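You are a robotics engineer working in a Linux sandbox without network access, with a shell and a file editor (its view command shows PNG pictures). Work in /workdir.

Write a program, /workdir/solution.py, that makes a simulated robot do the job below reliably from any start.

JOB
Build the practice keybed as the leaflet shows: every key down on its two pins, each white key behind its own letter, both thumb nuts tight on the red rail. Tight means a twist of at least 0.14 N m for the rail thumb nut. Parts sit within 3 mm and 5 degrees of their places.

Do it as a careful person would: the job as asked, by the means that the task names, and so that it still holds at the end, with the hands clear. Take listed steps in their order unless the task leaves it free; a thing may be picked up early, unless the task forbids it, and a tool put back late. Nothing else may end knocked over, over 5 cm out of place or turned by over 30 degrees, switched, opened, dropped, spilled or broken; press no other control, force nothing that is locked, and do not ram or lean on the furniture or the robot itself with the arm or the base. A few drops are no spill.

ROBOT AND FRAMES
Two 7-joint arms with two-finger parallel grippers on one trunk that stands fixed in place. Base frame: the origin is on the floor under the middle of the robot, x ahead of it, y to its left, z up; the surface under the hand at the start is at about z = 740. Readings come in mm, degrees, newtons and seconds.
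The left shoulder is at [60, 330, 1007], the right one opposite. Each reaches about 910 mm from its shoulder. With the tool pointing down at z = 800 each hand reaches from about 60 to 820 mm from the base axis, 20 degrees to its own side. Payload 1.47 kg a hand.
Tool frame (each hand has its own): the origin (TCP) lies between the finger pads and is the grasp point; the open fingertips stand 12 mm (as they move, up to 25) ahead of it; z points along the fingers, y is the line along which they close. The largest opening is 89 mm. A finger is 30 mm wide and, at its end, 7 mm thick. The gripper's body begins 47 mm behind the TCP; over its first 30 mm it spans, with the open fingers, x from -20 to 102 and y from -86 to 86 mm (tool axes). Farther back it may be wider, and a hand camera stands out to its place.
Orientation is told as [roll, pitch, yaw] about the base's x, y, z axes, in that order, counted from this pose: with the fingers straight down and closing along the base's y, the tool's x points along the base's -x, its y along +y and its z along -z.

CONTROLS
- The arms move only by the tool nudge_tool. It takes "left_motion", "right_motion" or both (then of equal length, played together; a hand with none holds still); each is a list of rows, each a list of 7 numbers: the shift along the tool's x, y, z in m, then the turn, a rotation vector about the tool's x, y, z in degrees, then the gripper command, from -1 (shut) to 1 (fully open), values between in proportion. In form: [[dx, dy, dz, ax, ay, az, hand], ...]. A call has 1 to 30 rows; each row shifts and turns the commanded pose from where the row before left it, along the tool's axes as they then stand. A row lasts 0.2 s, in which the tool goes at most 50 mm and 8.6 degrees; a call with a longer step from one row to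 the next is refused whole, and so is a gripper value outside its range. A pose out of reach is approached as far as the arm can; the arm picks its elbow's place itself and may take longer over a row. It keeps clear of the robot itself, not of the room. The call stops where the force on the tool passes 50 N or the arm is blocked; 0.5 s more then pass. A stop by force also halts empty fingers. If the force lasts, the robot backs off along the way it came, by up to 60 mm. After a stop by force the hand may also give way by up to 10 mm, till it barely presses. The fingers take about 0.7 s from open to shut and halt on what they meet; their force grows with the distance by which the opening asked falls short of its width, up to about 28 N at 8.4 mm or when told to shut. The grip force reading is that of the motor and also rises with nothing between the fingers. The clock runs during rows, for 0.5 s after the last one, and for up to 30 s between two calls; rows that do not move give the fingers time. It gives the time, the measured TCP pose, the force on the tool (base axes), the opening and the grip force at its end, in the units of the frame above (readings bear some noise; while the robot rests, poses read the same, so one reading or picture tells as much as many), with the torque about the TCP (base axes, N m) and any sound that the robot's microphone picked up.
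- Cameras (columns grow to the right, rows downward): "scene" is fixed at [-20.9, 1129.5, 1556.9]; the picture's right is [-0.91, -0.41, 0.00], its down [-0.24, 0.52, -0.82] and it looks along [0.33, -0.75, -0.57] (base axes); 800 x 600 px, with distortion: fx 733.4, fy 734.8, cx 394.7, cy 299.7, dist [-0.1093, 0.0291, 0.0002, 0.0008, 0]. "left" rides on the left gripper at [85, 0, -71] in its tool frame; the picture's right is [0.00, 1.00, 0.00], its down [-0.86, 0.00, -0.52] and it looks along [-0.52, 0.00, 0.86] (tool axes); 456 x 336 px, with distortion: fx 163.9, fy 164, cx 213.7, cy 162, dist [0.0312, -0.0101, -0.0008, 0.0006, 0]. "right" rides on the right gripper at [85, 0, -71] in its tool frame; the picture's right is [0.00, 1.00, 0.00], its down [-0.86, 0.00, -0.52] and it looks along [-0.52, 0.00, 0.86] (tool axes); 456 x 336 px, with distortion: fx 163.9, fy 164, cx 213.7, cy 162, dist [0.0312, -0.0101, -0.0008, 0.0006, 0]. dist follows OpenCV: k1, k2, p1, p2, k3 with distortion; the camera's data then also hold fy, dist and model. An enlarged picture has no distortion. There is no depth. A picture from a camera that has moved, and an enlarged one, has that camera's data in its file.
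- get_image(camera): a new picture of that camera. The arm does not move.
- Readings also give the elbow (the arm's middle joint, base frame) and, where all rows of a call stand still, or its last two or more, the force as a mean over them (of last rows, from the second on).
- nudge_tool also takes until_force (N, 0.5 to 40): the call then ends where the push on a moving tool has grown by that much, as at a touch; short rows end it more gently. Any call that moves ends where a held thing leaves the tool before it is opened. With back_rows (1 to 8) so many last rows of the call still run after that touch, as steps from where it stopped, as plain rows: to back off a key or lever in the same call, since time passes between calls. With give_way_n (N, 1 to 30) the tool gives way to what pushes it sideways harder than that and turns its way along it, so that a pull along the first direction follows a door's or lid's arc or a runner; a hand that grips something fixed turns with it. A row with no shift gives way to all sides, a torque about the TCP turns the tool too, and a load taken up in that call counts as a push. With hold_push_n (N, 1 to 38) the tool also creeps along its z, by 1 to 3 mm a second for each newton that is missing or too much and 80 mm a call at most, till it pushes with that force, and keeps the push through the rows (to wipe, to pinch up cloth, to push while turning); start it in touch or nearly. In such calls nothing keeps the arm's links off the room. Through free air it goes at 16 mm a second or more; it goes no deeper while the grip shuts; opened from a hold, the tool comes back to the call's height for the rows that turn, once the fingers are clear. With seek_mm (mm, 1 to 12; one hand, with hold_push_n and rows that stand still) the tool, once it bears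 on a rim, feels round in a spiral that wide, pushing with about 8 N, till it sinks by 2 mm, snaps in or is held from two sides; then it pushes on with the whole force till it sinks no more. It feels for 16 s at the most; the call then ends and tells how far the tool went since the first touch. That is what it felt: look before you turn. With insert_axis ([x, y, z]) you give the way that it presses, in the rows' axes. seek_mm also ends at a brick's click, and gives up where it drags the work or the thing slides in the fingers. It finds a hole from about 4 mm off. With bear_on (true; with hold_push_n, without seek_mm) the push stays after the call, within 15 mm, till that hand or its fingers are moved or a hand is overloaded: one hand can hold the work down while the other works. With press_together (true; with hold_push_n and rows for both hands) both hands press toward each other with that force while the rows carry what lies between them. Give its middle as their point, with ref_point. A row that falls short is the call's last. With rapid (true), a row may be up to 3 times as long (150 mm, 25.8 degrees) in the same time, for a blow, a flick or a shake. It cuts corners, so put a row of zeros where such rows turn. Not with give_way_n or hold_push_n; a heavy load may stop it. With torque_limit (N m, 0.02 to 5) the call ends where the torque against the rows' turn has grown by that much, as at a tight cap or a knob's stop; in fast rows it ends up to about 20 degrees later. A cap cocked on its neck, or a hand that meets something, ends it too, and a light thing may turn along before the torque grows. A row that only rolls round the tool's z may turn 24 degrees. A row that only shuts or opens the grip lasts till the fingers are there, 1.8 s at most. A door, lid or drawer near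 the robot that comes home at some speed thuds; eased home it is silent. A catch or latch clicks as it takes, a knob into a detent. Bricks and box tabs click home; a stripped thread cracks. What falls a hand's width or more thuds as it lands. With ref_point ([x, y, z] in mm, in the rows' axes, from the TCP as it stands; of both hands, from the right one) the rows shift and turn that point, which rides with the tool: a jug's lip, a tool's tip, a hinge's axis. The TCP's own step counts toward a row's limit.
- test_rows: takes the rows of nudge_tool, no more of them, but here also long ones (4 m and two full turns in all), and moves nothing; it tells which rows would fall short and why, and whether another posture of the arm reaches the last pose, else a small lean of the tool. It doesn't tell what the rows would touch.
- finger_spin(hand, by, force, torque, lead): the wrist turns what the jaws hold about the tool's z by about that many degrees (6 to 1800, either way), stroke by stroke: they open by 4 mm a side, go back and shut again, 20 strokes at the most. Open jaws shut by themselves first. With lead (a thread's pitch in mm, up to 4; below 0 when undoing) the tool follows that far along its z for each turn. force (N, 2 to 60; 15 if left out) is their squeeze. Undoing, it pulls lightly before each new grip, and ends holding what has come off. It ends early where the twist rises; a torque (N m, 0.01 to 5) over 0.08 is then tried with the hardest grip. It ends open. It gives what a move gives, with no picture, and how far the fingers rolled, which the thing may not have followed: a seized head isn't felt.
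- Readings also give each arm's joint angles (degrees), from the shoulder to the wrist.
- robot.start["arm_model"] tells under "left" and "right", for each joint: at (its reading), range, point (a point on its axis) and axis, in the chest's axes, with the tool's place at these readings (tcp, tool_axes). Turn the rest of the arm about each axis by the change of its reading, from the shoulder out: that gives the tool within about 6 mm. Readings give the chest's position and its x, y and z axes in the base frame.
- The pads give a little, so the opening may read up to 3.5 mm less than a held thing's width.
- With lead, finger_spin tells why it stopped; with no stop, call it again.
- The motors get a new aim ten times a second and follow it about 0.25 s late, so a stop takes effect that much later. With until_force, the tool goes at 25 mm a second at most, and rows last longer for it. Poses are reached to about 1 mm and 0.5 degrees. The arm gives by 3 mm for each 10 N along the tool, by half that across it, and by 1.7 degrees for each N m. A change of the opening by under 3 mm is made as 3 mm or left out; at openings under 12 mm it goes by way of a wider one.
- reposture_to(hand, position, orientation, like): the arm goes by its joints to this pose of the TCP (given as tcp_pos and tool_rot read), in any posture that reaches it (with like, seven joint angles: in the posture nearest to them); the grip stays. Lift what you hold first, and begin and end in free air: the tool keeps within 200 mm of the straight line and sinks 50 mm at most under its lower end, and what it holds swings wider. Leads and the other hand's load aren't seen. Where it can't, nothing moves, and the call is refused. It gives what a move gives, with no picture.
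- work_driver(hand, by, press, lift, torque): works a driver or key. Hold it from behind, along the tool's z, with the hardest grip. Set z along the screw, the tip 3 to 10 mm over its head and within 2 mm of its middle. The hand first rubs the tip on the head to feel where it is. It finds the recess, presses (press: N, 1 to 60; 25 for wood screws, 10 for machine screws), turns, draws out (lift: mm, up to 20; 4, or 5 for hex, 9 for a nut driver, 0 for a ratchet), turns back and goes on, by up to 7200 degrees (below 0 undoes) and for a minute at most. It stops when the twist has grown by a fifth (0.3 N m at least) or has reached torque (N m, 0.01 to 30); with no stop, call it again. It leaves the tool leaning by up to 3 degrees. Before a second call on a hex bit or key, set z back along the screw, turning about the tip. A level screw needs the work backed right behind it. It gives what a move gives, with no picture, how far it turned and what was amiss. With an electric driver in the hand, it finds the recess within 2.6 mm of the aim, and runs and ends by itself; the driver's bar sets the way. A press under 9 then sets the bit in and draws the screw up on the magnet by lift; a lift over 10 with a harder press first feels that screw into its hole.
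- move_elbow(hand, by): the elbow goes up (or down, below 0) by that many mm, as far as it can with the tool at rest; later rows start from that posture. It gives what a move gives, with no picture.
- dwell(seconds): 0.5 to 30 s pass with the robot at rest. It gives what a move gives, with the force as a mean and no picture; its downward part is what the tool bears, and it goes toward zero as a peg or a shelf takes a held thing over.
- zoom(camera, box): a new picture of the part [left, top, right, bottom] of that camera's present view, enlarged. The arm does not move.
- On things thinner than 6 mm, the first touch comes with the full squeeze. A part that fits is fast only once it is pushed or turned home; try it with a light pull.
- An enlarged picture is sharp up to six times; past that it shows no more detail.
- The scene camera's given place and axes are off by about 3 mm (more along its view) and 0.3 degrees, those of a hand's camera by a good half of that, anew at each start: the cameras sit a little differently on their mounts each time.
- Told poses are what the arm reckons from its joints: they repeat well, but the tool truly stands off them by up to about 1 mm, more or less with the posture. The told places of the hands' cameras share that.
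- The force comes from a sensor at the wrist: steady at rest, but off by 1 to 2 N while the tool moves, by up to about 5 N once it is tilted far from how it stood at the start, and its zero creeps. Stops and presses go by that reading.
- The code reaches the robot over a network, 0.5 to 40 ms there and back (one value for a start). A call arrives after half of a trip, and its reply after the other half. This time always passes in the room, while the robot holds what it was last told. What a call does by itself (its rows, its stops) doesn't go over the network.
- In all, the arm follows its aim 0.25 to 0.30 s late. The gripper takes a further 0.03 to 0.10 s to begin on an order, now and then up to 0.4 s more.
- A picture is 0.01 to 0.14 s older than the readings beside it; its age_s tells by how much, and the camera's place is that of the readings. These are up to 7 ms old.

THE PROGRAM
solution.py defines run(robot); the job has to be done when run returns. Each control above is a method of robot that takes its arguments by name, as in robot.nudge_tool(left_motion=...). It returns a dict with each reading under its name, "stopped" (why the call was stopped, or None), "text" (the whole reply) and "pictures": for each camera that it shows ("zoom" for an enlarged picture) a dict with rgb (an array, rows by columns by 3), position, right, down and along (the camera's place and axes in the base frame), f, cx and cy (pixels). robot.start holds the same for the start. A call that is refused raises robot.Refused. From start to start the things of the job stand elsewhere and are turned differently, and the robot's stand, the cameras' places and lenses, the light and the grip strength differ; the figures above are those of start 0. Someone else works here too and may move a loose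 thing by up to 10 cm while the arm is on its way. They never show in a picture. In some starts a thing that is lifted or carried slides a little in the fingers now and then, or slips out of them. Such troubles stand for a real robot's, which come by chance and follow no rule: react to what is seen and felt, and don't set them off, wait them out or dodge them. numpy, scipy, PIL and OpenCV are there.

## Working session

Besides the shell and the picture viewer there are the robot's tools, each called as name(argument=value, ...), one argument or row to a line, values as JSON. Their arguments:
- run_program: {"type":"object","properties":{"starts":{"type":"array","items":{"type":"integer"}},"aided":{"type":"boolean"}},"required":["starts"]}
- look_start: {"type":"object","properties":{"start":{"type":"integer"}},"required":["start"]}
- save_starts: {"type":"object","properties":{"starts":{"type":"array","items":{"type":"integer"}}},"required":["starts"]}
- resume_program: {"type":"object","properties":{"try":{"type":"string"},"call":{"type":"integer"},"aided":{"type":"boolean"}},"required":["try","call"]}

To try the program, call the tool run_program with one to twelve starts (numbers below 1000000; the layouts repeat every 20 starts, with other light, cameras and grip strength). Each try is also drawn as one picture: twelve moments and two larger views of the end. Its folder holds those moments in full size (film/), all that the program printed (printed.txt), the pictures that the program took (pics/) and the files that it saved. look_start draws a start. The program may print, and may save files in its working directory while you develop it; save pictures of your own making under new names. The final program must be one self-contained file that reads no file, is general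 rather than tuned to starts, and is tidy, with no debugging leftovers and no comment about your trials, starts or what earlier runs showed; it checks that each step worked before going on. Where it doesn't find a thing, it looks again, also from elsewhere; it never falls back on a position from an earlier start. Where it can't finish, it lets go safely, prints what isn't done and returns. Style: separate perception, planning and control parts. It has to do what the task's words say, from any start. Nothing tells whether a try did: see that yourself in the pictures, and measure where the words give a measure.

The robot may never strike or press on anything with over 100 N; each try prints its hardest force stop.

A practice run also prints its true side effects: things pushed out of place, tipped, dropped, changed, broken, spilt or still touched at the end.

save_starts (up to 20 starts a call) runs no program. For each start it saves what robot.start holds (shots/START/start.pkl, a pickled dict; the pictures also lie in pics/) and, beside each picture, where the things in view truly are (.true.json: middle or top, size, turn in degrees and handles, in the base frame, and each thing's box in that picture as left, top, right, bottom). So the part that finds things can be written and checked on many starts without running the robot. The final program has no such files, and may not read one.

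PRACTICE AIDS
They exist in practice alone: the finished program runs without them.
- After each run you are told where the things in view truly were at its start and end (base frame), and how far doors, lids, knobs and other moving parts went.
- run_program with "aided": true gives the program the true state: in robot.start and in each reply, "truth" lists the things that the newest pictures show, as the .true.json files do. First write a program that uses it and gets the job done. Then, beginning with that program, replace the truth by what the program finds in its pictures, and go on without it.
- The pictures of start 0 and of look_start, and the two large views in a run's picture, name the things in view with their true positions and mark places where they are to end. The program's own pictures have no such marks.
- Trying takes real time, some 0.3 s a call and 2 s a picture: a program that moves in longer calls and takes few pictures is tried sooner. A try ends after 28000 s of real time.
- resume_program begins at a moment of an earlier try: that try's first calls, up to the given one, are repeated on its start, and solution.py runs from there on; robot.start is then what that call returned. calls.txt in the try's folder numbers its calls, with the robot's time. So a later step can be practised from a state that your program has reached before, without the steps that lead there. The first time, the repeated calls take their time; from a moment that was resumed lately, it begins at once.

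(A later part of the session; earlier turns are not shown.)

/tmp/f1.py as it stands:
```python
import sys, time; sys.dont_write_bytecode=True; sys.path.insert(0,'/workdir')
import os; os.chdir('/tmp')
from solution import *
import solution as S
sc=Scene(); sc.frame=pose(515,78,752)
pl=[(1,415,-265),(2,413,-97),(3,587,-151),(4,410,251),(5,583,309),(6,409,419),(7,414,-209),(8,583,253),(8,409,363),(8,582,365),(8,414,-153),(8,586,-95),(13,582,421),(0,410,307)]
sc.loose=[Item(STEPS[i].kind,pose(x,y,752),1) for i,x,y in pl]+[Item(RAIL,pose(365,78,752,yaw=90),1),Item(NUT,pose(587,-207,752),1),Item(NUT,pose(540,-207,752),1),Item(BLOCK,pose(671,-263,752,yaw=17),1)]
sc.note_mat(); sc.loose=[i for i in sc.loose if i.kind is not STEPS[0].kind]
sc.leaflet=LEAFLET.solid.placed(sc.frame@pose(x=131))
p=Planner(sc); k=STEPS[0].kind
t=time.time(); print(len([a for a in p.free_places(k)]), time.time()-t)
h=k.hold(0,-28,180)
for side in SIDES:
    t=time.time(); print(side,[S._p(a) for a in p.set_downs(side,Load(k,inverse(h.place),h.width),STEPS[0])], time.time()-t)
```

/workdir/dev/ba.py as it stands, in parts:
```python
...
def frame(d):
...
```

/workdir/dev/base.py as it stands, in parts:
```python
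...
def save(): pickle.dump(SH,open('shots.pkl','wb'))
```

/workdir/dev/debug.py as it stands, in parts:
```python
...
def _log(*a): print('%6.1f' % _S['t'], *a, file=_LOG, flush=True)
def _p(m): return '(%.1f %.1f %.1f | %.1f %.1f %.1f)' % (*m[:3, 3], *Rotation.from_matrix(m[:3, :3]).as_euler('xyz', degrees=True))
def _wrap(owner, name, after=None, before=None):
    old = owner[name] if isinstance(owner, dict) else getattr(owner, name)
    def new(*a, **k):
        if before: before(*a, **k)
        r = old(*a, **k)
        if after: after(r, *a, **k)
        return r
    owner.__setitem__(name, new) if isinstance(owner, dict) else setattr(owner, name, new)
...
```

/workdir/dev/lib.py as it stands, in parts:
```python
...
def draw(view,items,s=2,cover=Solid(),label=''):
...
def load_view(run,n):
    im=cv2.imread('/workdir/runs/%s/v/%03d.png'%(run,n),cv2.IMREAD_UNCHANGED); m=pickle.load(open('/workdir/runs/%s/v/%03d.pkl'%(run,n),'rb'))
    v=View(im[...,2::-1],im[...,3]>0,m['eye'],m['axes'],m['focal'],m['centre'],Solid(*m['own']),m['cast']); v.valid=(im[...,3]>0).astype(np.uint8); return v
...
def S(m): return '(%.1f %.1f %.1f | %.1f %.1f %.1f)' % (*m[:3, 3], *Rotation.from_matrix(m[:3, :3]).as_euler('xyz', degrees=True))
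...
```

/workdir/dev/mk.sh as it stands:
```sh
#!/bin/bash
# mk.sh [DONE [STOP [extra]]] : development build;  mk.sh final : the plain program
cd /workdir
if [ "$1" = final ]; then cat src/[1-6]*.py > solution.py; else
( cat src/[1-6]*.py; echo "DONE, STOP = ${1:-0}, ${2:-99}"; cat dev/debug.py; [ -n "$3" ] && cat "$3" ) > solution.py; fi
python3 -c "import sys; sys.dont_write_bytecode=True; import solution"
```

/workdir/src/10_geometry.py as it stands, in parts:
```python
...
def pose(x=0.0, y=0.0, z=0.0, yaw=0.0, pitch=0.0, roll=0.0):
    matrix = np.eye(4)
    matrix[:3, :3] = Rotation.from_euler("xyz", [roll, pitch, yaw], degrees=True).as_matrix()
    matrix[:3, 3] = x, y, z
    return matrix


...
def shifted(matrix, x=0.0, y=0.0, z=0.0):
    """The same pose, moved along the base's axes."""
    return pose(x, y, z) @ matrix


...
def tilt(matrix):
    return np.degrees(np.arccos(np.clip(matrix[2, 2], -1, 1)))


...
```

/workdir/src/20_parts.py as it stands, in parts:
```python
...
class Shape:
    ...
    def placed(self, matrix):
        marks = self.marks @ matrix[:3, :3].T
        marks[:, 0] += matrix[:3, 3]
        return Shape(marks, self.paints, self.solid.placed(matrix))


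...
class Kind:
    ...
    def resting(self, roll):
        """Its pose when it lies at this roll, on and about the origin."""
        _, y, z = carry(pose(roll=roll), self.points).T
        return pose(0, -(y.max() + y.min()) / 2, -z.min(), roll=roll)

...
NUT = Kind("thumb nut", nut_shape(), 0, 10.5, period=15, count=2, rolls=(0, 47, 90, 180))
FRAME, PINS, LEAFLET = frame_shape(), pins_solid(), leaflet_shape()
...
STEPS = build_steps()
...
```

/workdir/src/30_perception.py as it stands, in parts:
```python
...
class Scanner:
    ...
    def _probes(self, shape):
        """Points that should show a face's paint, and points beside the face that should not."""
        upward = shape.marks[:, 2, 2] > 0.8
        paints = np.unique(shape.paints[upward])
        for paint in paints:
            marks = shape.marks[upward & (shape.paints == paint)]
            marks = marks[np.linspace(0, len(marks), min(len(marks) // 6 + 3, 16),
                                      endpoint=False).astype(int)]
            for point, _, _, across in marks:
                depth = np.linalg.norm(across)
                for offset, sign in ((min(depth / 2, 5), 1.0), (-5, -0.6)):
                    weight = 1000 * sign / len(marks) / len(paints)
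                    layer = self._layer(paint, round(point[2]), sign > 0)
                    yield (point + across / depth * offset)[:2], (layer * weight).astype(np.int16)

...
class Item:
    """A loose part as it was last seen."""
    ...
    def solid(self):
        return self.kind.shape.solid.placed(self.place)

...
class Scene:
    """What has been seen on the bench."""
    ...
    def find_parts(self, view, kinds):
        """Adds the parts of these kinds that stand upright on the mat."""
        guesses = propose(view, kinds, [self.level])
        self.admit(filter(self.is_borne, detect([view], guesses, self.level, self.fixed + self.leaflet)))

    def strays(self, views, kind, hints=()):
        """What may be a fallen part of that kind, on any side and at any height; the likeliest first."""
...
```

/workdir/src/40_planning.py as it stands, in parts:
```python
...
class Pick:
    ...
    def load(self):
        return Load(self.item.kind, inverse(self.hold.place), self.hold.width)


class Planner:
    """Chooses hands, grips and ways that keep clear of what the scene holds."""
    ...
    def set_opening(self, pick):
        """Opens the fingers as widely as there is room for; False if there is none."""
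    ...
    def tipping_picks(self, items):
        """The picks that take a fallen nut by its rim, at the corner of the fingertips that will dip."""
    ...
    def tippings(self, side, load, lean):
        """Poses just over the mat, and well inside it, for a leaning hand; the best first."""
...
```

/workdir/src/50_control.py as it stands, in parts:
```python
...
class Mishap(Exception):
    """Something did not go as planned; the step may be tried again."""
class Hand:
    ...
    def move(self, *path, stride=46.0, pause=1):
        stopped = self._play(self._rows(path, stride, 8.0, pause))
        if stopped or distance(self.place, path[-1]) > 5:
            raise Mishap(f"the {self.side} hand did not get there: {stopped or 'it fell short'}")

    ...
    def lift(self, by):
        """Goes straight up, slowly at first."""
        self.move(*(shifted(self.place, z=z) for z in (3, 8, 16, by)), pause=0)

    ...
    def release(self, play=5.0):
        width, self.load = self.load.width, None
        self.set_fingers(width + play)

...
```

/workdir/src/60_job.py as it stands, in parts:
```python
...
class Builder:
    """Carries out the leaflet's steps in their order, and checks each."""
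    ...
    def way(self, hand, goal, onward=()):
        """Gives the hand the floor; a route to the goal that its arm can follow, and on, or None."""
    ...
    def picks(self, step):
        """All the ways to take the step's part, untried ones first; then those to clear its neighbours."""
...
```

```bash
cd /workdir && cat src/60_job* && cat dev/debug.py dev/x_slip.py
```

```text
# ======================================================================================
# The job
# ======================================================================================

WIDE_VIEW = (-0.8, -1.0, 0.8, 0.3), 1.8
CLOSE_VIEW = (-0.7, -0.95, 0.7, 0.55), 2.0
SEATED, ON_ITS_PINS, NEAR_SEAT = 2.5, 8.3, 14.0
NUT_TORQUE = 0.22


class Builder:
    """Carries out the leaflet's steps in their order, and checks each."""

    ATTEMPTS = 12

    def __init__(self, robot):
        self.robot = robot
        self.hands = {side: Hand(robot, side) for side in SIDES}
        self.active = self.hands["left"]
        self.scene = Scene()
        self.planner = Planner(self.scene)
        self.failed_grips = []

    # ---- Getting about ----

    def other(self, hand):
        return next(other for other in self.hands.values() if other is not hand)

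    def route(self, hand, goal):
        return self.planner.route(hand.side, hand.place, goal, hand.body, hand.yaw)

    def park(self, hand):
        if distance(hand.place, parking(hand.side)) > 20:
            self.follow(hand, self.route(hand, parking(hand.side)))

    def follow(self, hand, path):
        if path is None:
            raise Mishap(f"the {hand.side} hand finds no way there")
        hand.move(*path)

    def way(self, hand, goal, onward=()):
        """Gives the hand the floor; a route to the goal that its arm can follow, and on, or None."""
        self.park(self.other(hand))
        self.active = hand
        path = self.route(hand, goal)
        if path is None or hand.can_follow([*path, *onward]):
            return path
        self.follow(hand, self.route(hand, self.planner.drawn_in(hand.side, hand.body)))
        path = self.route(hand, goal)
        return path if path and hand.can_follow([*path, *onward]) else None

    def travel(self, hand, goal):
        self.follow(hand, self.way(hand, goal))

    def nearest_hand(self, place):
        return self.hands[min(SIDES, key=lambda side: from_shoulder(side, place)[0])]

    # ---- Looking ----

    def look_from(self, station):
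        hand = self.nearest_hand(station)
        self.travel(hand, aimed(hand.side, station))
        return hand.view(*WIDE_VIEW)

    def prepare(self):
        for hand in self.hands.values():
            hand.take_working_posture()
            hand.set_fingers(FULL_OPENING)
            for _ in range(3):
                if hand.camera.calibrate(hand.place):
                    break
                hand.move(shifted(hand.place, x=-25, z=15))

    def search_frame(self):
        for station in stations(self.scene):
            view = self.look_from(at_height(station, self.scene.level + 330))
            if self.scene.find_frame(view, self.active.burden):
                return
        raise Mishap("the frame is not to be seen")

    def survey(self):
        self.search_frame()
        views = []
        for station in stations(self.scene)[:3]:
            views.append(self.look_from(station))
            if len(views) == 1:
                self.scene.find_frame(views[0])
            self.scene.find_parts(views[-1], KINDS)
        self.scene.find_leaflet(views)
        self.scene.note_mat()

    def look_over(self, station, kind):
        """Brings what is known of the loose parts up to date, and looks for a fallen one of that kind."""
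        scene, view = self.scene, self.look_from(station)
        scene.review(view)
        scene.find_parts(view, scene.missing())
        for stray in scene.strays([view], kind)[:2] if kind in scene.missing() else ():
            if kind in scene.missing():
                closer = self.look_from(second_station(stray.place, scene.level, view.eye))
                scene.admit(scene.strays([closer, view], kind, [stray]))

    def search(self, kind):
        """Looks from one station after another while a part of that kind is missing."""
        for station in stations(self.scene):
            if kind not in self.scene.missing():
                break
            self.look_over(station, kind)
        if not self.scene.items(kind):
            raise Mishap(f"the {kind.name} is not to be seen")

    # ---- Taking and laying down ----

    def feasible(self, pick, step):
        """Whether there is room for the pick and the arm reaches all of its way."""
        if not self.planner.set_opening(pick):
            return False
        onward = []
        if pick.seat is not None:
            target = self.scene.frame @ pick.seat @ pick.hold.place
            onward = self.planner.route(pick.side, pick.grip, target, hand_solid(pick.opening) + pick.load.solid)
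        turns = [pick.grip @ pose(yaw=turn) for turn in (-3, 3)]
        return onward is not None and self.way(self.hands[pick.side], pick.grip, turns + onward) is not None

    def picks(self, step):
        """All the ways to take the step's part, untried ones first; then those to clear its neighbours."""
        places = {side: hand.place for side, hand in self.hands.items()}
        items = self.scene.next_items(step.kind)
        picks = (self.planner.direct_picks(step, places)[:24] + self.planner.tipping_picks(items)
                 + self.planner.relay_picks(items))
        yield from sorted(picks, key=lambda pick: sum(distance(pick.grip, grip) < 8 for grip in self.failed_grips))
        yield from self.planner.relay_picks(self.scene.neighbours(items))

    def choose_pick(self, step):
        for pick in self.picks(step):
            if self.feasible(pick, step):
                return pick
        self.scene.loose = [item for item in self.scene.loose if item.kind is not step.kind]
        raise Mishap(f"no hand gets at the {step.kind.name}")

    def take(self, pick):
        hand, item = self.hands[pick.side], pick.item
        hand.asked = pick.opening
        self.travel(hand, shifted(pick.grip, z=LOOK_GAP + item.kind.depth))
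        expected = item.place
        if not self.scene.refresh(hand.view(*CLOSE_VIEW), item):
            raise Mishap(f"the {item.kind.name} is no longer where it was")
        if displacement(item.kind, expected, item.place) > 20:
            raise Mishap(f"the {item.kind.name} has shifted")
        self.scene.loose.remove(item)
        try:
            self.close_in(hand, pick)
            hand.lift(20)
        except Mishap:
            self.failed_grips.append(pick.grip)
            raise

    def close_in(self, hand, pick):
        hand.move(pick.grip @ pose(z=pick.item.kind.depth + 12))
        if hand.probe(pick.grip, stride=4) > 2.5:
            raise Mishap(f"the fingers met something at the {pick.item.kind.name}")
        hand.grasp(pick.load)

    def set_down(self, hand, step):
        """Lays the held part on a free spot of the mat."""
        load, leeway = hand.load, 12
        for place in self.planner.set_downs(hand.side, load, step)[:8]:
            goal = place @ inverse(load.place)
            path = self.way(hand, shifted(goal, z=30), [goal])
            if path:
                hand.move(*path)
                if hand.probe(shifted(goal, z=-4)) < leeway:
                    self.scene.loose.append(Item(load.kind, place, 1.0))
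                    hand.release(play=8)
                    hand.lift(20)
                    return
                # An early touch on several spots means that the part hangs lower than was thought.
                leeway += 8
        raise Mishap(f"there is no free spot for the {load.kind.name}")

    def tip_over(self, hand, lean):
        """Leans the hand until the nut in it is past its balance, and lets it settle on the mat."""
        kind = hand.load.kind
        for goal in self.planner.tippings(hand.side, hand.load, lean)[:12]:
            path = self.way(hand, shifted(goal, z=20), [goal])
            if path:
                hand.move(*path)
                hand.probe(goal)
                hand.release(play=12)
                hand.lift(40)
                return self.look_over(station_over(goal, self.scene.level, 180), kind)
        raise Mishap(f"there is no room to turn the {kind.name} up")

    def hand_over(self, giver, hold):
        """Passes a part that lay on its side to the other hand, which holds it a quarter turned."""
        taker, load = self.other(giver), giver.load
        self.travel(giver, pose(370, 0, self.scene.level + 150, roll=-45 * SIDES[giver.side]))
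        pick = Pick(taker.side, Item(load.kind, giver.place @ load.place, 1.0), hold)
        taker.asked = hold.width + 24
        ready = pick.grip @ pose(z=LOOK_GAP + load.kind.depth)
        taker.move(ready @ pose(z=70), ready)
        cover = hand_solid(giver.opening).placed(giver.place)
        seen = fit([taker.view(*CLOSE_VIEW)], load.kind.shape, pick.item.place, (3, 3, 3, 1, 2, 2), cover)
        if seen.quality > LIKELY:
            pick.item.place = seen.place
        try:
            self.close_in(taker, pick)
        except Mishap:
            taker.move(ready @ pose(z=70))
            raise
        giver.release(play=20)
        giver.move(giver.place @ pose(z=70), stride=20)
        return taker

    # ---- Fitting ----

    def line_up(self, hand, step, seat):
        """Brings the held part just above its pins, by views that show both."""
        load = hand.load
        for _ in range(6):
            view = hand.view(*CLOSE_VIEW)
            held = find_held(view, load.kind, hand.place, hand.place @ load.place)
            if held.quality < POSSIBLE:
                raise Mishap(f"the {load.kind.name} does not sit well in the fingers")
            load.place = inverse(hand.place) @ held.place
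            if not self.scene.find_frame(view, hand.burden):
                self.search_frame()
                raise Mishap("the frame is no longer where it was")
            hover = self.planner.hover(step, seat)
            goal, miss = hover @ inverse(load.place), displacement(load.kind, held.place, hover)
            if miss < 2.5:
                return hand.settle(goal)
            hand.move(*([at_height(goal, hand.place[2, 3])] if miss > 20 else []), goal)

    def lower(self, hand, step, seat):
        """Lowers the held part over its pins, and lets go of it there."""
        goal = self.planner.hover(step, seat) @ inverse(hand.load.place)
        self.travel(hand, self.planner.raised(goal, hand.body))
        for offset in (0, 0, -1.2, 1.2):
            self.line_up(hand, step, pose(x=offset) @ seat)
            hover = hand.place
            left = hand.probe(shifted(hover, z=-self.planner.descent(step, hand.load, hover)))
            if left < 2 or self.scene.height(step, hand.place @ hand.load.place) < ON_ITS_PINS:
                return
            hand.move(hover, stride=7)
        raise Mishap(f"the {step.name} does not go over its pins")

    def look_at_seat(self, hand, step):
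        """The part on the step's seat as the hand sees it, or None if there is none."""
        view = hand.view(*CLOSE_VIEW)
        self.scene.find_frame(view, step.kind.shape.solid.placed(self.scene.seat(step)))
        seen = self.scene.find_seated(view, step)
        return seen if seen.trust > LIKELY else None

    def press(self, hand, item):
        """Presses gently on the middle of a part with the shut fingers."""
        start = hand.place
        top = levelled(item.place @ pose(z=item.kind.points[:, 2].max())) @ pose(z=FINGERTIP)
        top = top @ pose(yaw=heading(start) - heading(top))
        hand.asked = 0.0
        hand.move(at_height(top, start[2, 3]), shifted(top, z=8))
        hand.probe(shifted(top, z=-15))
        hand.move(at_height(top, start[2, 3]), start)

    def is_seated(self, hand, step):
        """Whether the part is down on its seat; if it is only near it, it counts as loose."""
        seen = self.look_at_seat(hand, step)
        if seen and step.kind is not NUT and SEATED < self.scene.miss(step, seen) < NEAR_SEAT:
            self.press(hand, seen)
            seen = self.look_at_seat(hand, step)
        if seen and self.scene.miss(step, seen) > SEATED:
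            self.scene.loose.append(seen)
        return seen is not None and self.scene.miss(step, seen) <= SEATED

    def withdraw(self, hand, step):
        hand.lift(15 + LOOK_GAP)
        if not self.is_seated(hand, step):
            raise Mishap(f"the {step.name} is not down on its seat")

    def fit_part(self, hand, step, seat):
        self.lower(hand, step, seat)
        hand.release()
        self.withdraw(hand, step)

    def screw_on(self, hand, step, seat):
        """Sets the nut on its stud and spins it down until it is tight."""
        self.lower(hand, step, seat)
        load, start, turns = hand.load, hand.place, 0.0
        for _ in range(5):
            rolled, tight = hand.spin(1200, torque=NUT_TORQUE)
            turns += rolled / 360
            if tight:
                break
            hand.move(at_height(hand.place, max(hand.place[2, 3], start[2, 3] - THREAD_LENGTH + 2)))
        if tight and turns * THREAD_PITCH < THREAD_LENGTH / 2:
            hand.spin(-360 * (turns + 1))
            hand.grasp(load)
            raise Mishap(f"the {step.name} binds on its thread")
        self.withdraw(hand, step)
        if not tight:
            raise Mishap(f"the {step.name} does not tighten")

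    def advance(self, step):
        """Takes a part of the step's kind, and fits it or lays it where it can be fitted from."""
        self.search(step.kind)
        pick = self.choose_pick(step)
        hand = self.hands[pick.side]
        self.take(pick)
        if pick.lean:
            self.tip_over(hand, pick.lean)
        elif pick.seat is None:
            self.set_down(self.hand_over(hand, pick.onward) if pick.onward else hand, step)
        else:
            (self.screw_on if step.kind is NUT else self.fit_part)(hand, step, pick.seat)
            self.scene.built.append(step)

    # ---- Putting things right ----

    def recover(self, step):
        """Empties the hands after a mishap, and looks where it happened."""
        place = self.active.place
        for hand in self.hands.values():
            if hand.load:
                self.set_down(hand, step)
        self.look_over(station_over(place, self.scene.level, 230), step.kind)
        for item in self.scene.items(step.kind):
            if step.kind is not NUT and self.scene.miss(step, item) < NEAR_SEAT:
                self.scene.loose.remove(item)
                return self.revisit(step)

    def revisit(self, step):
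        """Counts the step as done if its part has come to lie on its seat after all."""
        above = self.scene.seat(step) @ step.kind.hold().place @ pose(z=15 + LOOK_GAP)
        hand = self.hands[min(SIDES, key=lambda side: strain(side, above))]
        self.travel(hand, above)
        if self.is_seated(hand, step):
            self.scene.built.append(step)

    def carry_out(self, step):
        troubled = False
        for _ in range(self.ATTEMPTS):
            try:
                if troubled:
                    self.recover(step)
                troubled = False
                if step not in self.scene.built:
                    self.advance(step)
            except Mishap as mishap:
                print(f"{step.name}: {mishap}")
                troubled = True
            if step in self.scene.built:
                return
        raise Mishap(f"the {step.name} could not be fitted")

    def build(self):
        self.prepare()
        self.survey()
        for step in STEPS[len(self.scene.built):]:
            self.carry_out(step)

    def let_go(self, hand):
        """Lays the held part on the mat or, failing that, on whatever is under it."""
        try:
            self.set_down(hand, STEPS[len(self.scene.built)])
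        except Mishap:
            if hand.load:
                hand.probe(at_height(hand.place, self.scene.level))
                hand.release(play=30)

    def finish(self):
        """Leaves both hands empty and clear of the work."""
        for hand in sorted(self.hands.values(), key=lambda hand: hand is not self.active):
            try:
                if hand.load:
                    self.let_go(hand)
                self.park(hand)
            except (Mishap, self.robot.Refused) as trouble:
                print(f"The {hand.side} hand is not parked: {trouble}")


def run(robot):
    builder = Builder(robot)
    try:
        builder.build()
    except (Mishap, robot.Refused) as trouble:
        print(f"Stopped: {trouble}")
    builder.finish()
    undone = [step.name for step in STEPS if step not in builder.scene.built]
    print("Not done: " + ", ".join(undone) if undone else "The keybed is built.")


# ---------------- development only ----------------
import time as _time, pickle as _pickle, os as _os, traceback as _tb
np.set_printoptions(suppress=True, linewidth=170, precision=2)
_LOG = open('log.txt', 'w'); _S = {'t': 0, 'n': 0, 'truth': None}
def _log(*a): print('%6.1f' % _S['t'], *a, file=_LOG, flush=True)
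def _p(m): return '(%.1f %.1f %.1f | %.1f %.1f %.1f)' % (*m[:3, 3], *Rotation.from_matrix(m[:3, :3]).as_euler('xyz', degrees=True))
def _wrap(owner, name, after=None, before=None):
    old = owner[name] if isinstance(owner, dict) else getattr(owner, name)
    def new(*a, **k):
        if before: before(*a, **k)
        r = old(*a, **k)
        if after: after(r, *a, **k)
        return r
    owner.__setitem__(name, new) if isinstance(owner, dict) else setattr(owner, name, new)
class _Spy:
    def __init__(s, r): s._r = r; s.start = r.start; s.Refused = r.Refused; s.calls = 0
    def __getattr__(s, n):
        f = getattr(s._r, n)
        def g(**k):
            t = _time.time(); r = f(**k); s.calls += 1; c = _S.setdefault('T', {}).setdefault(n, [0, 0]); c[0] += 1; c[1] += round(_time.time() - t, 2)
            if 'time' in r: _S['t'] = r['time']
            if r.get('truth'): _S['truth'] = r['truth']
            extra = [l for l in r['text'].split('\n') if not l.startswith(('left_', 'right_', 'time', 'chest', 'truth', 'left joints', 'right joints'))]
            if n != 'zoom' and extra and extra != ['every row is in reach'] and 'changed by as much' not in extra[0]: _log('  #%d' % s.calls, n, str(extra)[:420])
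            _S['calls'] = s.calls; _S['last'] = r
            return r
        return g
def _saveview(v, cam, *a):
    _S['n'] += 1; v.n = _S['n']; _os.makedirs('v', exist_ok=True)
    cv2.imwrite('v/%03d.png' % v.n, np.dstack([v.rgb[..., ::-1], v.valid * 255]).round().astype(np.uint8))
    _pickle.dump(dict(eye=v.eye, axes=v.axes, focal=v.focal, centre=v.centre, own=(v.own_hand.poses, v.own_hand.halves), cast=cam.cast), open('v/%03d.pkl' % v.n, 'wb'))
_wrap(Camera, 'view', _saveview)
_wrap(Camera, 'calibrate', lambda r, c, h: _log('calib', c.side, r, c.offset))
_wrap(Scene, 'find_frame', lambda r, s, v, *a: _log(' v%d frame' % v.n, r, _p(s.frame) if r else '', 'q%.2f s%.2f' % _S['fit']))
_wrap(Scene, 'find_leaflet', lambda r, s, v: _log('leaflet', _p(inverse(s.frame) @ s.leaflet.poses[0]), 'q%.2f s%.2f' % _S['fit']))
_wrap(Scene, 'strays', lambda r, s, v, *k: _log(' v%s strays' % [x.n for x in v], '; '.join('%.2f %s' % (i.trust, _p(i.place)) for i in r)))
def _fp(r, s, v, kinds, anyhow=False):
    if kinds: _log(' v%d parts' % v.n, anyhow, '; '.join('%s %.2f %s' % (i.kind.name, i.trust, _p(i.place)) for i in s.loose if i.kind in kinds and (len(kinds) < 5 or i.trust < .8)), 'missing', [k.name for k in s.missing()])
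_wrap(Scene, 'find_parts', _fp)
_wrap(Scene, 'refresh', lambda r, s, v, i: _log(' v%d item' % v.n, r, '%.2f' % i.trust, _p(i.place), 'from', _S['was']), lambda s, v, i: _S.update(was=_p(i.place)))
_wrap(Scene, 'find_seated', lambda r, s, v, st: _log(' v%d seated' % v.n, '%.2f' % r.trust, _p(inverse(s.frame @ st.seat) @ r.place), 'd%.1f' % displacement(st.kind, r.place, s.frame @ st.seat)))
_wrap(globals(), 'fit', lambda r, *a, **k: _S.update(fit=(r.quality, r.shown)))
_wrap(globals(), 'find_held', lambda r, v, k, h, e: _log(' v%d held' % v.n, '%.2f' % r.quality, _p(r.place), 'diff', _p(inverse(e) @ r.place)))
_wrap(Hand, 'probe', lambda r, h, g, *a, **k: _log(' probe left %.1f' % r, _p(h.place), _S['last'][h.side + '_contact_force'], '#%d' % _S['calls']))
_wrap(Hand, 'grasp', lambda r, h, l: _log(' grasp %.1f of %.1f' % (h.opening, l.width), _S['last'][h.side + '_contact_force'], '#%d' % _S['calls']))
_wrap(Builder, 'advance', None, lambda b, st: _log('== %s  (call %d, real %.0f)' % (st.name, _S['calls'], _time.time() - _S['t0'])))
_wrap(Builder, 'choose_pick', lambda r, b, st: _log(' pick', r.side, 'direct' if r.seat is not None else 'HANDOVER' if r.onward else 'TIP%d' % r.lean if r.lean else 'RELAY', _p(r.grip), 'open %.0f' % r.opening))
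_wrap(Mishap, '__init__', lambda r, m, *a: _log('MISHAP', *a, '#%d' % _S.get('calls', 0)))
_run = run
def run(robot):
    _S['t0'] = _time.time(); spy = _Spy(robot)
    if DONE:
        _wrap(Builder, 'prepare', lambda r, b: b.scene.built.extend(STEPS[:DONE]))
    if STOP < len(STEPS): del STEPS[STOP:]
    _run(spy)
    _log('end, real %.0f' % (_time.time() - _S['t0']), {k: (n, round(t)) for k, (n, t) in _S['T'].items()})
_wrap(Hand, 'settle', lambda r, h, g: _log(' settled in %d' % (_S['calls'] - _S['c0']), twist_between(g, h.place)), lambda h, g: _S.update(c0=_S['calls']))

_R = {'done': set()}
_lower = Builder.lower
def _slip(b, hand, step, seat):
    if 'rng' not in _R: _R['rng'] = np.random.default_rng(int(abs(b.robot.start['left_tcp_pos'][0] * 10 + b.robot.start['right_tcp_pos'][1]) * 10))
    rng = _R['rng']
    if step not in _R['done']:
        _R['done'].add(step)
        goal = b.planner.raised(b.planner.hover(step, seat) @ inverse(hand.load.place), hand.body)
        b.park(b.other(hand))
        rows = hand._rows(b.route(hand, goal), 46, 8, 1)
        k = int(rng.integers(1, len(rows) - 1))
        for row in rows[k:k + 2]: row[6] = 2 * (hand.load.width + 14) / FULL_OPENING - 1
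        hand.load = None
        hand._play(rows[:k + 2]); hand.set_fingers(0)
        _log('INJECT row %d of %d at' % (k, len(rows)), _p(hand.place), '#%d' % _S['calls'])
        raise Mishap('injected slip')
    return _lower(b, hand, step, seat)
Builder.lower = _slip
_wrap(Builder, 'look_over', lambda r, b, st, kind: _log(' TRUTH', [(t['name'], t['centre'], t.get('yaw'), t.get('tilt')) for t in _S['truth'] or [] if kind.name.lower().replace(' key', ' piano key') in t['name']][:5] if kind in b.scene.missing() else ''))
```

```bash
cd /workdir && cat > dev/x_nut.py <<'EOF'

_R = {'done': set()}
_lower = Builder.lower
def _tipit(b, hand, step, seat):
    if step not in _R['done']:
        _R['done'].add(step)
        first = len(_R['done']) == 1
        for goal in b.planner.tippings(hand.side, hand.load, 70 if first else 80)[:12]:
            goal = shifted(goal, z=4 if first else 30)
            path = b.way(hand, shifted(goal, z=20), [goal])
            if path:
                hand.move(*path); hand.move(goal)
                hand.release(play=20)
                _log('INJECT tip at', _p(hand.place), '#%d' % _S['calls'])
                hand.lift(40)
                raise Mishap('injected tip')
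        _log('INJECT failed')
    return _lower(b, hand, step, seat)
Builder.lower = _tipit
EOF
dev/mk.sh 16 99 dev/x_nut.py
```

```text
(no output)
```

resume_program(
  try="017_start12",
  call=418,
  aided=true,
)

```text
start 12: the program ran to its end; ended at 881 s after 86 calls; force stops 0; side effects: none; picture: runs/023_start12/film.png
truly, at the start (base frame, mm): key frame middle [463.0, 125.0, 788.0], turned -90.0 degrees; low c piano key middle [360.0, 355.0, 761.0], turned -94.0 degrees; d piano key middle [332.0, -202.0, 761.0], turned 93.0 degrees; e piano key middle [360.0, -49.0, 761.0], turned -93.0 degrees; f piano key middle [533.0, -105.0, 761.0], turned -86.0 degrees; g piano key middle [360.0, 299.0, 761.0], turned -90.0 degrees; a piano key middle [533.0, 355.0, 761.0], turned -94.0 degrees; b piano key middle [360.0, 467.0, 761.0], turned -89.0 degrees; high c piano key middle [360.0, -161.0, 761.0], turned -91.0 degrees; sharp piano key middle [533.0, 299.0, 766.0], turned -89.0 degrees; sharp piano key middle [360.0, 411.0, 766.0], turned -88.0 degrees; sharp piano key middle [533.0, 411.0, 766.0], turned -91.0 degrees; sharp piano key middle [360.0, -105.0, 766.0], turned -90.0 degrees; sharp piano key middle [533.0, -49.0, 766.0], turned -89.0 degrees; cheek block middle [528.0, 502.0, 769.0], turned 10.0 degrees; cheek block middle [568.0, -273.0, 766.0], turned 52.0 degrees
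truly, at the end (base frame, mm): key frame middle [464.0, 125.0, 788.0], turned -90.0 degrees; low c piano key middle [473.0, 208.0, 785.0], turned -90.0 degrees; d piano key middle [474.0, 184.0, 785.0], turned -90.0 degrees; e piano key middle [474.0, 160.0, 785.0], turned -90.0 degrees; f piano key middle [475.0, 137.0, 785.0], turned -90.0 degrees; g piano key middle [475.0, 114.0, 785.0], turned -90.0 degrees; a piano key middle [475.0, 90.0, 785.0], turned -90.0 degrees; b piano key middle [475.0, 66.0, 785.0], turned -90.0 degrees; high c piano key middle [475.0, 43.0, 785.0], turned -90.0 degrees; sharp piano key middle [498.0, 198.0, 790.0], turned -90.0 degrees; sharp piano key middle [499.0, 102.0, 790.0], turned -90.0 degrees; sharp piano key middle [499.0, 75.0, 790.0], turned -90.0 degrees; sharp piano key middle [498.0, 129.0, 790.0], turned -90.0 degrees; sharp piano key middle [498.0, 170.0, 790.0], turned -90.0 degrees; cheek block middle [473.0, 234.0, 786.0], turned -90.0 degrees; cheek block middle [474.0, 17.0, 786.0], turned 90.0 degrees
The keybed is built.
```

```bash
cd /workdir; cat runs/023_start12/printed.txt; cut -c1-330 runs/023_start12/log.txt | grep -v "test_rows" | head -120
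```

```text
The keybed is built.
   0.0   #1 get_image ['taken']
   0.0   #2 get_image ['taken']
 486.7 calib left True [-0.23 -0.2  -0.35]
 488.1 calib right True [-0.91  0.2   3.38]
 490.8  v3 frame True (463.2 124.5 752.5 | -0.0 -0.2 0.0) q0.78 s1.00
 494.4  v4 frame True (463.3 124.4 752.3 | -0.0 -0.1 -0.0) q0.84 s1.00
 494.4  v4 parts False  missing ['thumb nut']
 500.4  v5 parts False  missing ['thumb nut']
 515.9  v6 parts False  missing []
 515.9 leaflet (213.8 -0.6 128.2 | 0.0 27.0 -0.2) q0.93 s0.33
 515.9 == left thumb nut  (call 31, real 83)
 530.6  pick left direct (500.2 -160.9 780.8 | -0.0 -0.0 9.0) open 40
 535.0  v7 item True 0.94 (501.1 -161.7 752.3 | 0.0 -0.0 9.0) from (500.2 -160.9 752.3 | -0.0 -0.0 9.0)
 538.3  probe left 0.0 (501.2 -161.3 780.7 | 0.0 -0.1 9.0) [0.0, 0.2, 0.4] #39
 539.2  grasp 22.3 of 21.5 [-0.1, 0.1, 0.2] #40
 540.8 INJECT failed
 544.5  v8 held 0.76 (531.5 232.8 834.9 | 0.2 0.1 0.5) diff (0.5 -0.4 0.1 | 0.0 0.0 0.0)
 544.5  v8 frame True (463.1 124.7 751.6 | 0.2 0.1 -0.2) q0.75 s0.38
 546.5  v9 held 0.83 (531.9 232.4 829.9 | 0.1 0.0 -0.3) diff (0.1 0.2 -0.0 | -0.0 0.0 0.0)
 546.5  v9 frame True (463.3 124.7 751.6 | 0.2 0.1 -0.2) q0.74 s0.37
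 551.2  settled in 4 [-0.51 -0.17  0.55 -0.08 -0.09 -0.14]
 553.0  probe left 1.7 (530.6 233.3 849.4 | 0.2 0.1 -0.2) [0.2, -0.4, 0.2] #53
 622.1   #54 finger_spin ['fingers rolled: 1060.0', 'strokes: 7']
 691.7   #56 finger_spin ['fingers rolled: 1090.0', 'strokes: 7']
 712.1   #58 finger_spin ['fingers rolled: 11.0', 'strokes: 2', 'stopped: the twist at the wrist rose to the torque asked for']
 713.6  v10 frame True (461.9 125.7 751.9 | -0.0 0.2 0.3) q0.82 s0.58
 713.6  v10 seated 0.89 (-0.3 0.1 0.1 | 0.0 0.0 -0.0) d0.3
 713.6 == right thumb nut  (call 61, real 713)
 719.6  pick right direct (563.6 -161.1 780.8 | -0.0 -0.0 6.0) open 40
 723.0  v11 item True 0.95 (565.2 -161.0 751.7 | 0.0 0.0 6.0) from (563.6 -161.1 752.3 | -0.0 -0.0 6.0)
 726.3  probe left 0.0 (565.1 -161.1 780.1 | 0.4 0.2 6.0) [-0.3, -0.9, 0.1] #69
 727.5  grasp 22.3 of 21.5 [0.0, -1.1, 0.2] #70
 729.0 INJECT failed
 731.6  v12 held 0.78 (531.3 17.5 836.9 | 0.0 0.2 0.6) diff (0.1 0.0 -0.1 | 0.0 0.0 0.0)
 731.6  v12 frame True (464.5 126.2 751.4 | 0.1 0.2 0.0) q0.85 s0.34
 733.4  v13 held 0.84 (533.2 17.4 828.7 | 0.0 0.2 -0.1) diff (0.0 0.1 -0.1 | 0.0 0.0 0.0)
 733.4  v13 frame True (464.3 126.2 751.5 | 0.1 0.2 0.1) q0.85 s0.31
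 733.4  settled in 0 [-0.03 -0.33 -0.36 -0.06  0.01 -0.19]
 735.8  probe left 0.0 (532.9 17.9 848.7 | 0.1 0.2 -0.1) [-2.2, -0.5, 2.7] #79
 797.9   #80 finger_spin ['fingers rolled: 1200.0', 'strokes: 7']
 873.5   #82 finger_spin ['fingers rolled: 971.0', 'strokes: 8', 'stopped: the twist at the wrist rose to the torque asked for']
 875.0  v14 frame True (462.6 126.0 751.4 | -0.0 0.1 0.1) q0.78 s0.55
 875.0  v14 seated 0.95 (0.2 0.2 0.0 | -0.0 0.0 -0.0) d0.3
```

```bash
cd /workdir && cat dev/lib.py; cat /tmp/f2.py
```

```text
import pickle,glob,sys,time,os
for f in sorted(glob.glob('/workdir/src/[1-6]*.py')): exec(compile(open(f).read(),f,'exec'))
from PIL import Image
np.set_printoptions(suppress=True,linewidth=170,precision=2)
FLIP=np.diag([-1.,1,-1])
def old_view(m):
    p,R,w=m['tool']; H=np.eye(4); H[:3,:3]=R@FLIP; H[:3,3]=p
    return View(m['rgb'],m['valid'],m['position'],np.array([m['right'],m['down'],m['along']]),m['f'],np.array([m['cx'],m['cy']]),hand_solid(w).placed(H),colour_cast(m['rgb']))
def draw(view,items,s=2,cover=Solid(),label=''):
    im=cv2.resize(view.rgb.astype(np.uint8),None,fx=s,fy=s,interpolation=cv2.INTER_CUBIC)
    for it in items:
        shape,place,txt=it[:3]; cov=it[3] if len(it)>3 else cover
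        m=shape.placed(place).marks; P=m[:,0]
        ok=((m[:,2]*unit(view.eye-P)).sum(1)>.12)&view.shows(P)
        ok[ok]=~(view.own_hand+cov+shape.solid.placed(place)).hides(view.eye,P[ok]+.1*m[ok,2]) if ok.any() else False
        for u,v in view.project(P[ok]): cv2.circle(im,(int((u+.5)*s),int((v+.5)*s)),1 if s>1.6 else 0,(0,255,0),-1)
        u,v=np.clip(view.project(place[:3,3]),0,1e4); cv2.putText(im,txt,(int(u*s)+8,int(v*s)),0,.45,(255,0,255),1,cv2.LINE_AA)
    cv2.putText(im,label,(4,14),0,.5,(255,255,0),1,cv2.LINE_AA)
    return im
def sheet(ims,cols,out):
    h=max(i.shape[0] for i in ims); w=max(i.shape[1] for i in ims)
    ims=[np.pad(i,((0,h-i.shape[0]),(0,w-i.shape[1]),(0,0))) for i in ims]
    while len(ims)%cols: ims.append(ims[0]*0)
    Image.fromarray(np.vstack([np.hstack(ims[i:i+cols]) for i in range(0,len(ims),cols)])).save(out)
def load_view(run,n):
    im=cv2.imread('/workdir/runs/%s/v/%03d.png'%(run,n),cv2.IMREAD_UNCHANGED); m=pickle.load(open('/workdir/runs/%s/v/%03d.pkl'%(run,n),'rb'))
    v=View(im[...,2::-1],im[...,3]>0,m['eye'],m['axes'],m['focal'],m['centre'],Solid(*m['own']),m['cast']); v.valid=(im[...,3]>0).astype(np.uint8); return v
def P(s):
    a=[float(x) for x in s.strip('()').replace('|','').split()]; return pose(*a[:3],a[5],a[4],a[3])
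def S(m): return '(%.1f %.1f %.1f | %.1f %.1f %.1f)' % (*m[:3, 3], *Rotation.from_matrix(m[:3, :3]).as_euler('xyz', degrees=True))
def crop(view,im,pts,s,pad=20):
    u=view.project(pts); a=np.maximum(0,(u.min(0)-pad)*s).astype(int); b=((u.max(0)+pad)*s).astype(int); return im[a[1]:b[1],a[0]:b[0]]
exec(open('/tmp/f1.py').read().split('t=time.time()')[0])
rng=np.random.default_rng(0); n=0; bad=0; t=time.time()
base=list(sc.loose)
while n<60:
    roll=rng.choice([0,90,270]); 
    pl=pose(rng.uniform(400,580),rng.choice([-1,1])*rng.uniform(130,260)+78,752,yaw=rng.normal()*10)@k.resting(roll)
    sc.loose=base; g=sc.standing().gap(carry(pl,k.points)[carry(pl,k.points)[:,2]>754])
    if g<0: continue
    n+=1; it=Item(k,pl,1); sc.loose=base+[it]
    picks=[q for q in p.relay_picks([it]) if q.side=='left' and abs(heading(q.grip))<90] or [q for q in p.relay_picks([it]) if abs(heading(q.grip))<90]
    ok=next((q for q in picks if p.set_opening(q)),None)
    if ok is None: bad+=1; print('none', S._p(pl), 'gap %.1f'%g)
print(bad,n,time.time()-t)
```

```bash
cd /workdir && cat > /tmp/p1.py <<'EOF'
exec(open('/workdir/dev/lib.py').read())
sc=Scene(); sc.frame=pose(463,125,752); sc.built=list(STEPS[:16]); sc.leaflet=LEAFLET.solid.placed(sc.frame@pose(x=131))
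sc.mat=Delaunay(np.array([[295,-200],[295,467],[595,411],[560,502],[595,-105],[560,-273]],float))
p=Planner(sc)
for name,pl in [('rim47',pose(500,-160,752,yaw=20)@NUT.resting(47)),('rim90',pose(500,-160,752,yaw=120)@NUT.resting(90)),('down',pose(400,300,752,yaw=20)@NUT.resting(180))]:
    it=Item(NUT,pl,.9); sc.loose=[it]
    t=time.time(); picks=p.tipping_picks([it]); print(name,len(picks),time.time()-t)
    for q in picks[:2]:
        print('  ',q.side,S(q.grip),q.lean,p.set_opening(q),q.opening)
        sc.loose=[]
        t=time.time(); T=p.tippings(q.side,q.load,q.lean); print('   tippings',len(T),round(time.time()-t,1),[S(x) for x in T[:3]], 'nut', S(T[0]@q.load.place) if T else '')
        sc.loose=[it]
EOF
python3 /tmp/p1.py
```

```text
rim47 2 0.0022125244140625
   right (502.5 -166.9 783.4 | 0.0 0.0 110.0) 47.0 True 39.528
   tippings 40 6.2 ['(439.0 -101.0 783.8 | 0.0 47.0 -90.0)', '(465.0 -83.0 783.8 | 0.0 47.0 180.0)', '(484.0 -61.0 783.8 | 0.0 47.0 -90.0)'] nut (439.0 -91.1 755.7 | 0.0 0.0 180.0)
   left (502.5 -166.9 783.4 | 0.0 0.0 110.0) 47.0 True 39.528
   tippings 63 8.8 ['(463.0 351.0 783.8 | 0.0 47.0 90.0)', '(403.0 343.0 783.8 | 0.0 47.0 90.0)', '(457.0 345.0 783.8 | 0.0 47.0 180.0)'] nut (463.0 341.1 755.7 | 0.0 0.0 -0.0)
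rim90 2 0.0013222694396972656
   right (508.0 -155.4 782.8 | 0.0 0.0 -150.0) 72 True 39.528
   tippings 31 5.2 ['(439.0 -101.0 782.9 | 0.0 72.0 -90.0)', '(465.0 -83.0 782.9 | 0.0 72.0 180.0)', '(484.0 -61.0 782.9 | 0.0 72.0 -90.0)'] nut (439.0 -87.0 761.3 | 18.0 0.0 180.0)
   left (508.0 -155.4 782.8 | 0.0 0.0 -150.0) 72 True 39.528
   tippings 49 7.9 ['(463.0 351.0 782.9 | 0.0 72.0 90.0)', '(403.0 343.0 782.9 | 0.0 72.0 90.0)', '(457.0 345.0 782.9 | 0.0 72.0 180.0)'] nut (463.0 337.0 761.3 | 18.0 0.0 -0.0)
down 11 0.009923458099365234
   left (393.9 296.5 779.0 | 0.0 0.0 30.0) 72 True 39.528
   tippings 49 6.6 ['(463.0 351.0 782.9 | 0.0 72.0 90.0)', '(403.0 343.0 782.9 | 0.0 72.0 90.0)', '(457.0 345.0 782.9 | 0.0 72.0 180.0)'] nut (463.0 340.8 772.2 | 151.9 69.5 60.3)
   left (393.0 300.0 779.0 | 0.0 0.0 -0.0) 72 True 39.528
   tippings 49 6.9 ['(463.0 351.0 782.9 | 0.0 72.0 90.0)', '(403.0 343.0 782.9 | 0.0 72.0 90.0)', '(457.0 345.0 782.9 | 0.0 72.0 180.0)'] nut (463.0 340.8 772.2 | -133.5 63.3 139.7)
```

```bash
cd /workdir && cat > dev/x_nut.py <<'EOF'

_R = {'n': 0}
_CASES = [(75, 2), (80, 25), (60, 50), (85, 45)]
def _mat(r, s): s.mat = Delaunay(np.array([[295,-200],[295,467],[595,411],[560,502],[595,-105],[560,-273]], float))
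_wrap(Scene, 'note_mat', _mat)
Builder.ATTEMPTS = 30
def _tipit(b, hand, step, seat):
    if _R['n'] >= len(_CASES): raise b.robot.Refused('test over')
    lean, z = _CASES[_R['n']]; _R['n'] += 1
    for goal in b.planner.tippings(hand.side, hand.load, lean)[:12]:
        goal = shifted(goal, z=z)
        path = b.way(hand, shifted(goal, z=20), [goal])
        if path:
            hand.move(*path); hand.move(goal)
            hand.release(play=20)
            _log('INJECT tip at', _p(hand.place), '#%d' % _S['calls'])
            hand.lift(40)
            b.scene.loose = []
            raise Mishap('injected tip')
    _log('INJECT failed'); raise b.robot.Refused('test over')
Builder.lower = _tipit
Scene.wanted = lambda s, kind: 1 if kind is NUT and _R['n'] else kind.count - sum(step.kind is kind for step in s.built)
EOF
dev/mk.sh 16 99 dev/x_nut.py
```

```text
(no output)
```

resume_program(
  try="017_start12",
  call=418,
  aided=true,
)

```text
start 12: the program crashed; ended at 563 s after 52 calls; force stops 0; side effects: none; picture: runs/024_start12/film.png
truly, at the start (base frame, mm): key frame middle [463.0, 125.0, 788.0], turned -90.0 degrees; low c piano key middle [360.0, 355.0, 761.0], turned -94.0 degrees; d piano key middle [332.0, -202.0, 761.0], turned 93.0 degrees; e piano key middle [360.0, -49.0, 761.0], turned -93.0 degrees; f piano key middle [533.0, -105.0, 761.0], turned -86.0 degrees; g piano key middle [360.0, 299.0, 761.0], turned -90.0 degrees; a piano key middle [533.0, 355.0, 761.0], turned -94.0 degrees; b piano key middle [360.0, 467.0, 761.0], turned -89.0 degrees; high c piano key middle [360.0, -161.0, 761.0], turned -91.0 degrees; sharp piano key middle [533.0, 299.0, 766.0], turned -89.0 degrees; sharp piano key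 middle [360.0, 411.0, 766.0], turned -88.0 degrees; sharp piano key middle [533.0, 411.0, 766.0], turned -91.0 degrees; sharp piano key middle [360.0, -105.0, 766.0], turned -90.0 degrees; sharp piano key middle [533.0, -49.0, 766.0], turned -89.0 degrees; cheek block middle [528.0, 502.0, 769.0], turned 10.0 degrees; cheek block middle [568.0, -273.0, 766.0], turned 52.0 degrees
truly, at the end (base frame, mm): key frame middle [463.0, 125.0, 788.0], turned -90.0 degrees; low c piano key middle [473.0, 207.0, 785.0], turned -90.0 degrees; d piano key middle [473.0, 184.0, 785.0], turned -90.0 degrees; e piano key middle [473.0, 160.0, 785.0], turned -90.0 degrees; f piano key middle [473.0, 137.0, 785.0], turned -90.0 degrees; g piano key middle [474.0, 114.0, 785.0], turned -90.0 degrees; a piano key middle [473.0, 90.0, 785.0], turned -90.0 degrees; b piano key middle [473.0, 66.0, 785.0], turned -90.0 degrees; high c piano key middle [473.0, 43.0, 785.0], turned -90.0 degrees; sharp piano key middle [498.0, 198.0, 790.0], turned -90.0 degrees; sharp piano key middle [497.0, 101.0, 790.0], turned -90.0 degrees; sharp piano key middle [498.0, 75.0, 790.0], turned -90.0 degrees; sharp piano key middle [497.0, 128.0, 790.0], turned -90.0 degrees; sharp piano key middle [497.0, 170.0, 790.0], turned -90.0 degrees; cheek block middle [473.0, 234.0, 786.0], turned -90.0 degrees; cheek block middle [473.0, 17.0, 786.0], turned 90.0 degrees
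left thumb nut: injected tip
Traceback (most recent call last):
  File "solution.py", line 1942, in run
    _run(spy)
    ~~~~^^^^^
  File "solution.py", line 1879, in run
    builder.build()
    ~~~~~~~~~~~~~^^
  File "solution.py", line 1854, in build
    self.carry_out(step)
    ~~~~~~~~~~~~~~^^^^^^
  File "solution.py", line 1839, in carry_out
    self.recover(step)
    ~~~~~~~~~~~~^^^^^^
  File "solution.py", line 1820, in recover
    self.look_over(station_over(place, self.scene.level, 230), step.kind)
    ~~~~~~~~~~~~~~^^^^^^^^^^^^^^^^^^^^^^^^^^^^^^^^^^^^^^^^^^^^^^^^^^^^^^^
  File "solution.py", line 1593, in look_over
    for stray in scene.strays([view], kind)[:2] if kind in scene.missing() else ():
                 ~~~~~~~~~~~~^^^^^^^^^^^^^^
  File "solution.py", line 1898, in new
    r = old(*a, **k)
  File "solution.py", line 1044, in strays
    guesses = new(propose(views[0], [kind], levels, fallen=True))[:60]
                  ~~~~~~~^^^^^^^^^^^^^^^^^^^^^^^^^^^^^^^^^^^^^^^
  File "solution.py", line 896, in propose
    found = scanner.proposals(kind.shape.placed(rest), period, 3 * kind.count)
  File "solution.py", line 790, in proposals
    points, layers = zip(*self._probes(shape))
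    ^^^^^^^^^^^^^^
ValueError: not enough values to unpack (expected 2, got 0)
```

```bash
cd /workdir; sed -i 's/upward = shape.marks\[:, 2, 2\] > 0.8/upward = shape.marks[:, 2, 2] > 0.65/' src/30_perception.py; tail -8 runs/024_start12/log.txt | cut -c1-250; ls runs/024_start12/v; cat /tmp/g2.py
```

```text
 517.0 == left thumb nut  (call 31, real 85)
 530.8  pick left direct (499.8 -161.1 780.9 | -0.0 -0.0 9.0) open 40
 535.2  v7 item True 0.97 (501.2 -161.5 752.3 | 0.0 0.0 9.0) from (499.8 -161.1 752.4 | -0.0 -0.0 9.0)
 538.5  probe left 0.0 (501.5 -161.7 781.8 | 0.0 0.1 8.8) [0.1, 0.0, 0.2] #39
 539.7  grasp 23.2 of 21.5 [-0.1, 0.0, 0.1] #40
 555.1 INJECT tip at (463.5 350.2 791.0 | 0.3 75.2 90.1) #45
 556.6 MISHAP injected tip #46
 563.4  v8 parts False  missing ['thumb nut']
001.pkl
001.png
002.pkl
002.png
003.pkl
003.png
004.pkl
004.png
005.pkl
005.png
006.pkl
006.png
007.pkl
007.png
008.pkl
008.png
exec(open('/workdir/dev/lib.py').read())
import re
R=sys.argv[1]; want=sys.argv[2]; L=open('/workdir/runs/%s/log.txt'%R).read().split('\n')
frame=None; step=None; first=None
for i,l in enumerate(L):
    m=re.search(r'frame True (\(.*?\))',l)
    if m: frame=P(m[1])
    m=re.search(r'== (.*?)  \(',l)
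    if m: step=[s.name for s in STEPS].index(m[1])
    m=re.search(r'v(\d+) parts False (.*)missing',l)
    if m: first=int(m[1]); known=re.findall(r'([a-zA-Z ]+?) (\d\.\d\d) (\(.*?\))',m[2])
    m=re.search(r'v(\d+) strays (.*)',l)
    if m and want in STEPS[step].name and (len(sys.argv)<4 or m[1] in sys.argv[3:]):
        n=int(m[1]); sc=Scene(); sc.frame=frame; sc.built=STEPS[:step]; kind=STEPS[step].kind
        sc.loose=[Item(kind,P(p),float(t)) for k,t,p in known if k.strip()==kind.name]
        t=time.time()
        if n==first: v1=load_view(R,n); r=r1=sc.strays([v1],kind)
        else: r=sc.strays([load_view(R,n),v1],kind,r1[:1])
        print('v%d%s %2.0fs NEW %s\n          OLD %s'%(n,'' if n==first else '+',time.time()-t,'; '.join('%.2f %s'%(x.trust,S(x.place)) for x in r[:3]),m[2][:130]),flush=True)
```

```bash
cd /workdir && cat > /tmp/n2.py <<'EOF'
exec(open('/workdir/dev/lib.py').read())
R=sys.argv[1]; n=int(sys.argv[2])
sc=Scene(); sc.frame=pose(463.3,124.6,752.3); sc.built=list(STEPS[:16]); sc.leaflet=LEAFLET.solid.placed(sc.frame@pose(x=131))
v=load_view(R,n); t=time.time(); sc.find_parts(v,[NUT]); print('upright',[(round(i.trust,2),S(i.place)) for i in sc.loose])
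r=sc.strays([v],NUT); print(time.time()-t,[(round(i.trust,2),S(i.place),round(tilt(i.place))) for i in r])
im=draw(v,[(NUT.shape,i.place,'%.2f'%i.trust) for i in r+sc.loose],s=2)
Image.fromarray(im).save('/tmp/x.png')
EOF
python3 /tmp/n2.py 024_start12 8
```

```text
upright []
14.503125429153442 [(np.float64(0.68), '(479.3 324.1 763.1 | 90.0 -0.0 -162.0)', 90)]
```

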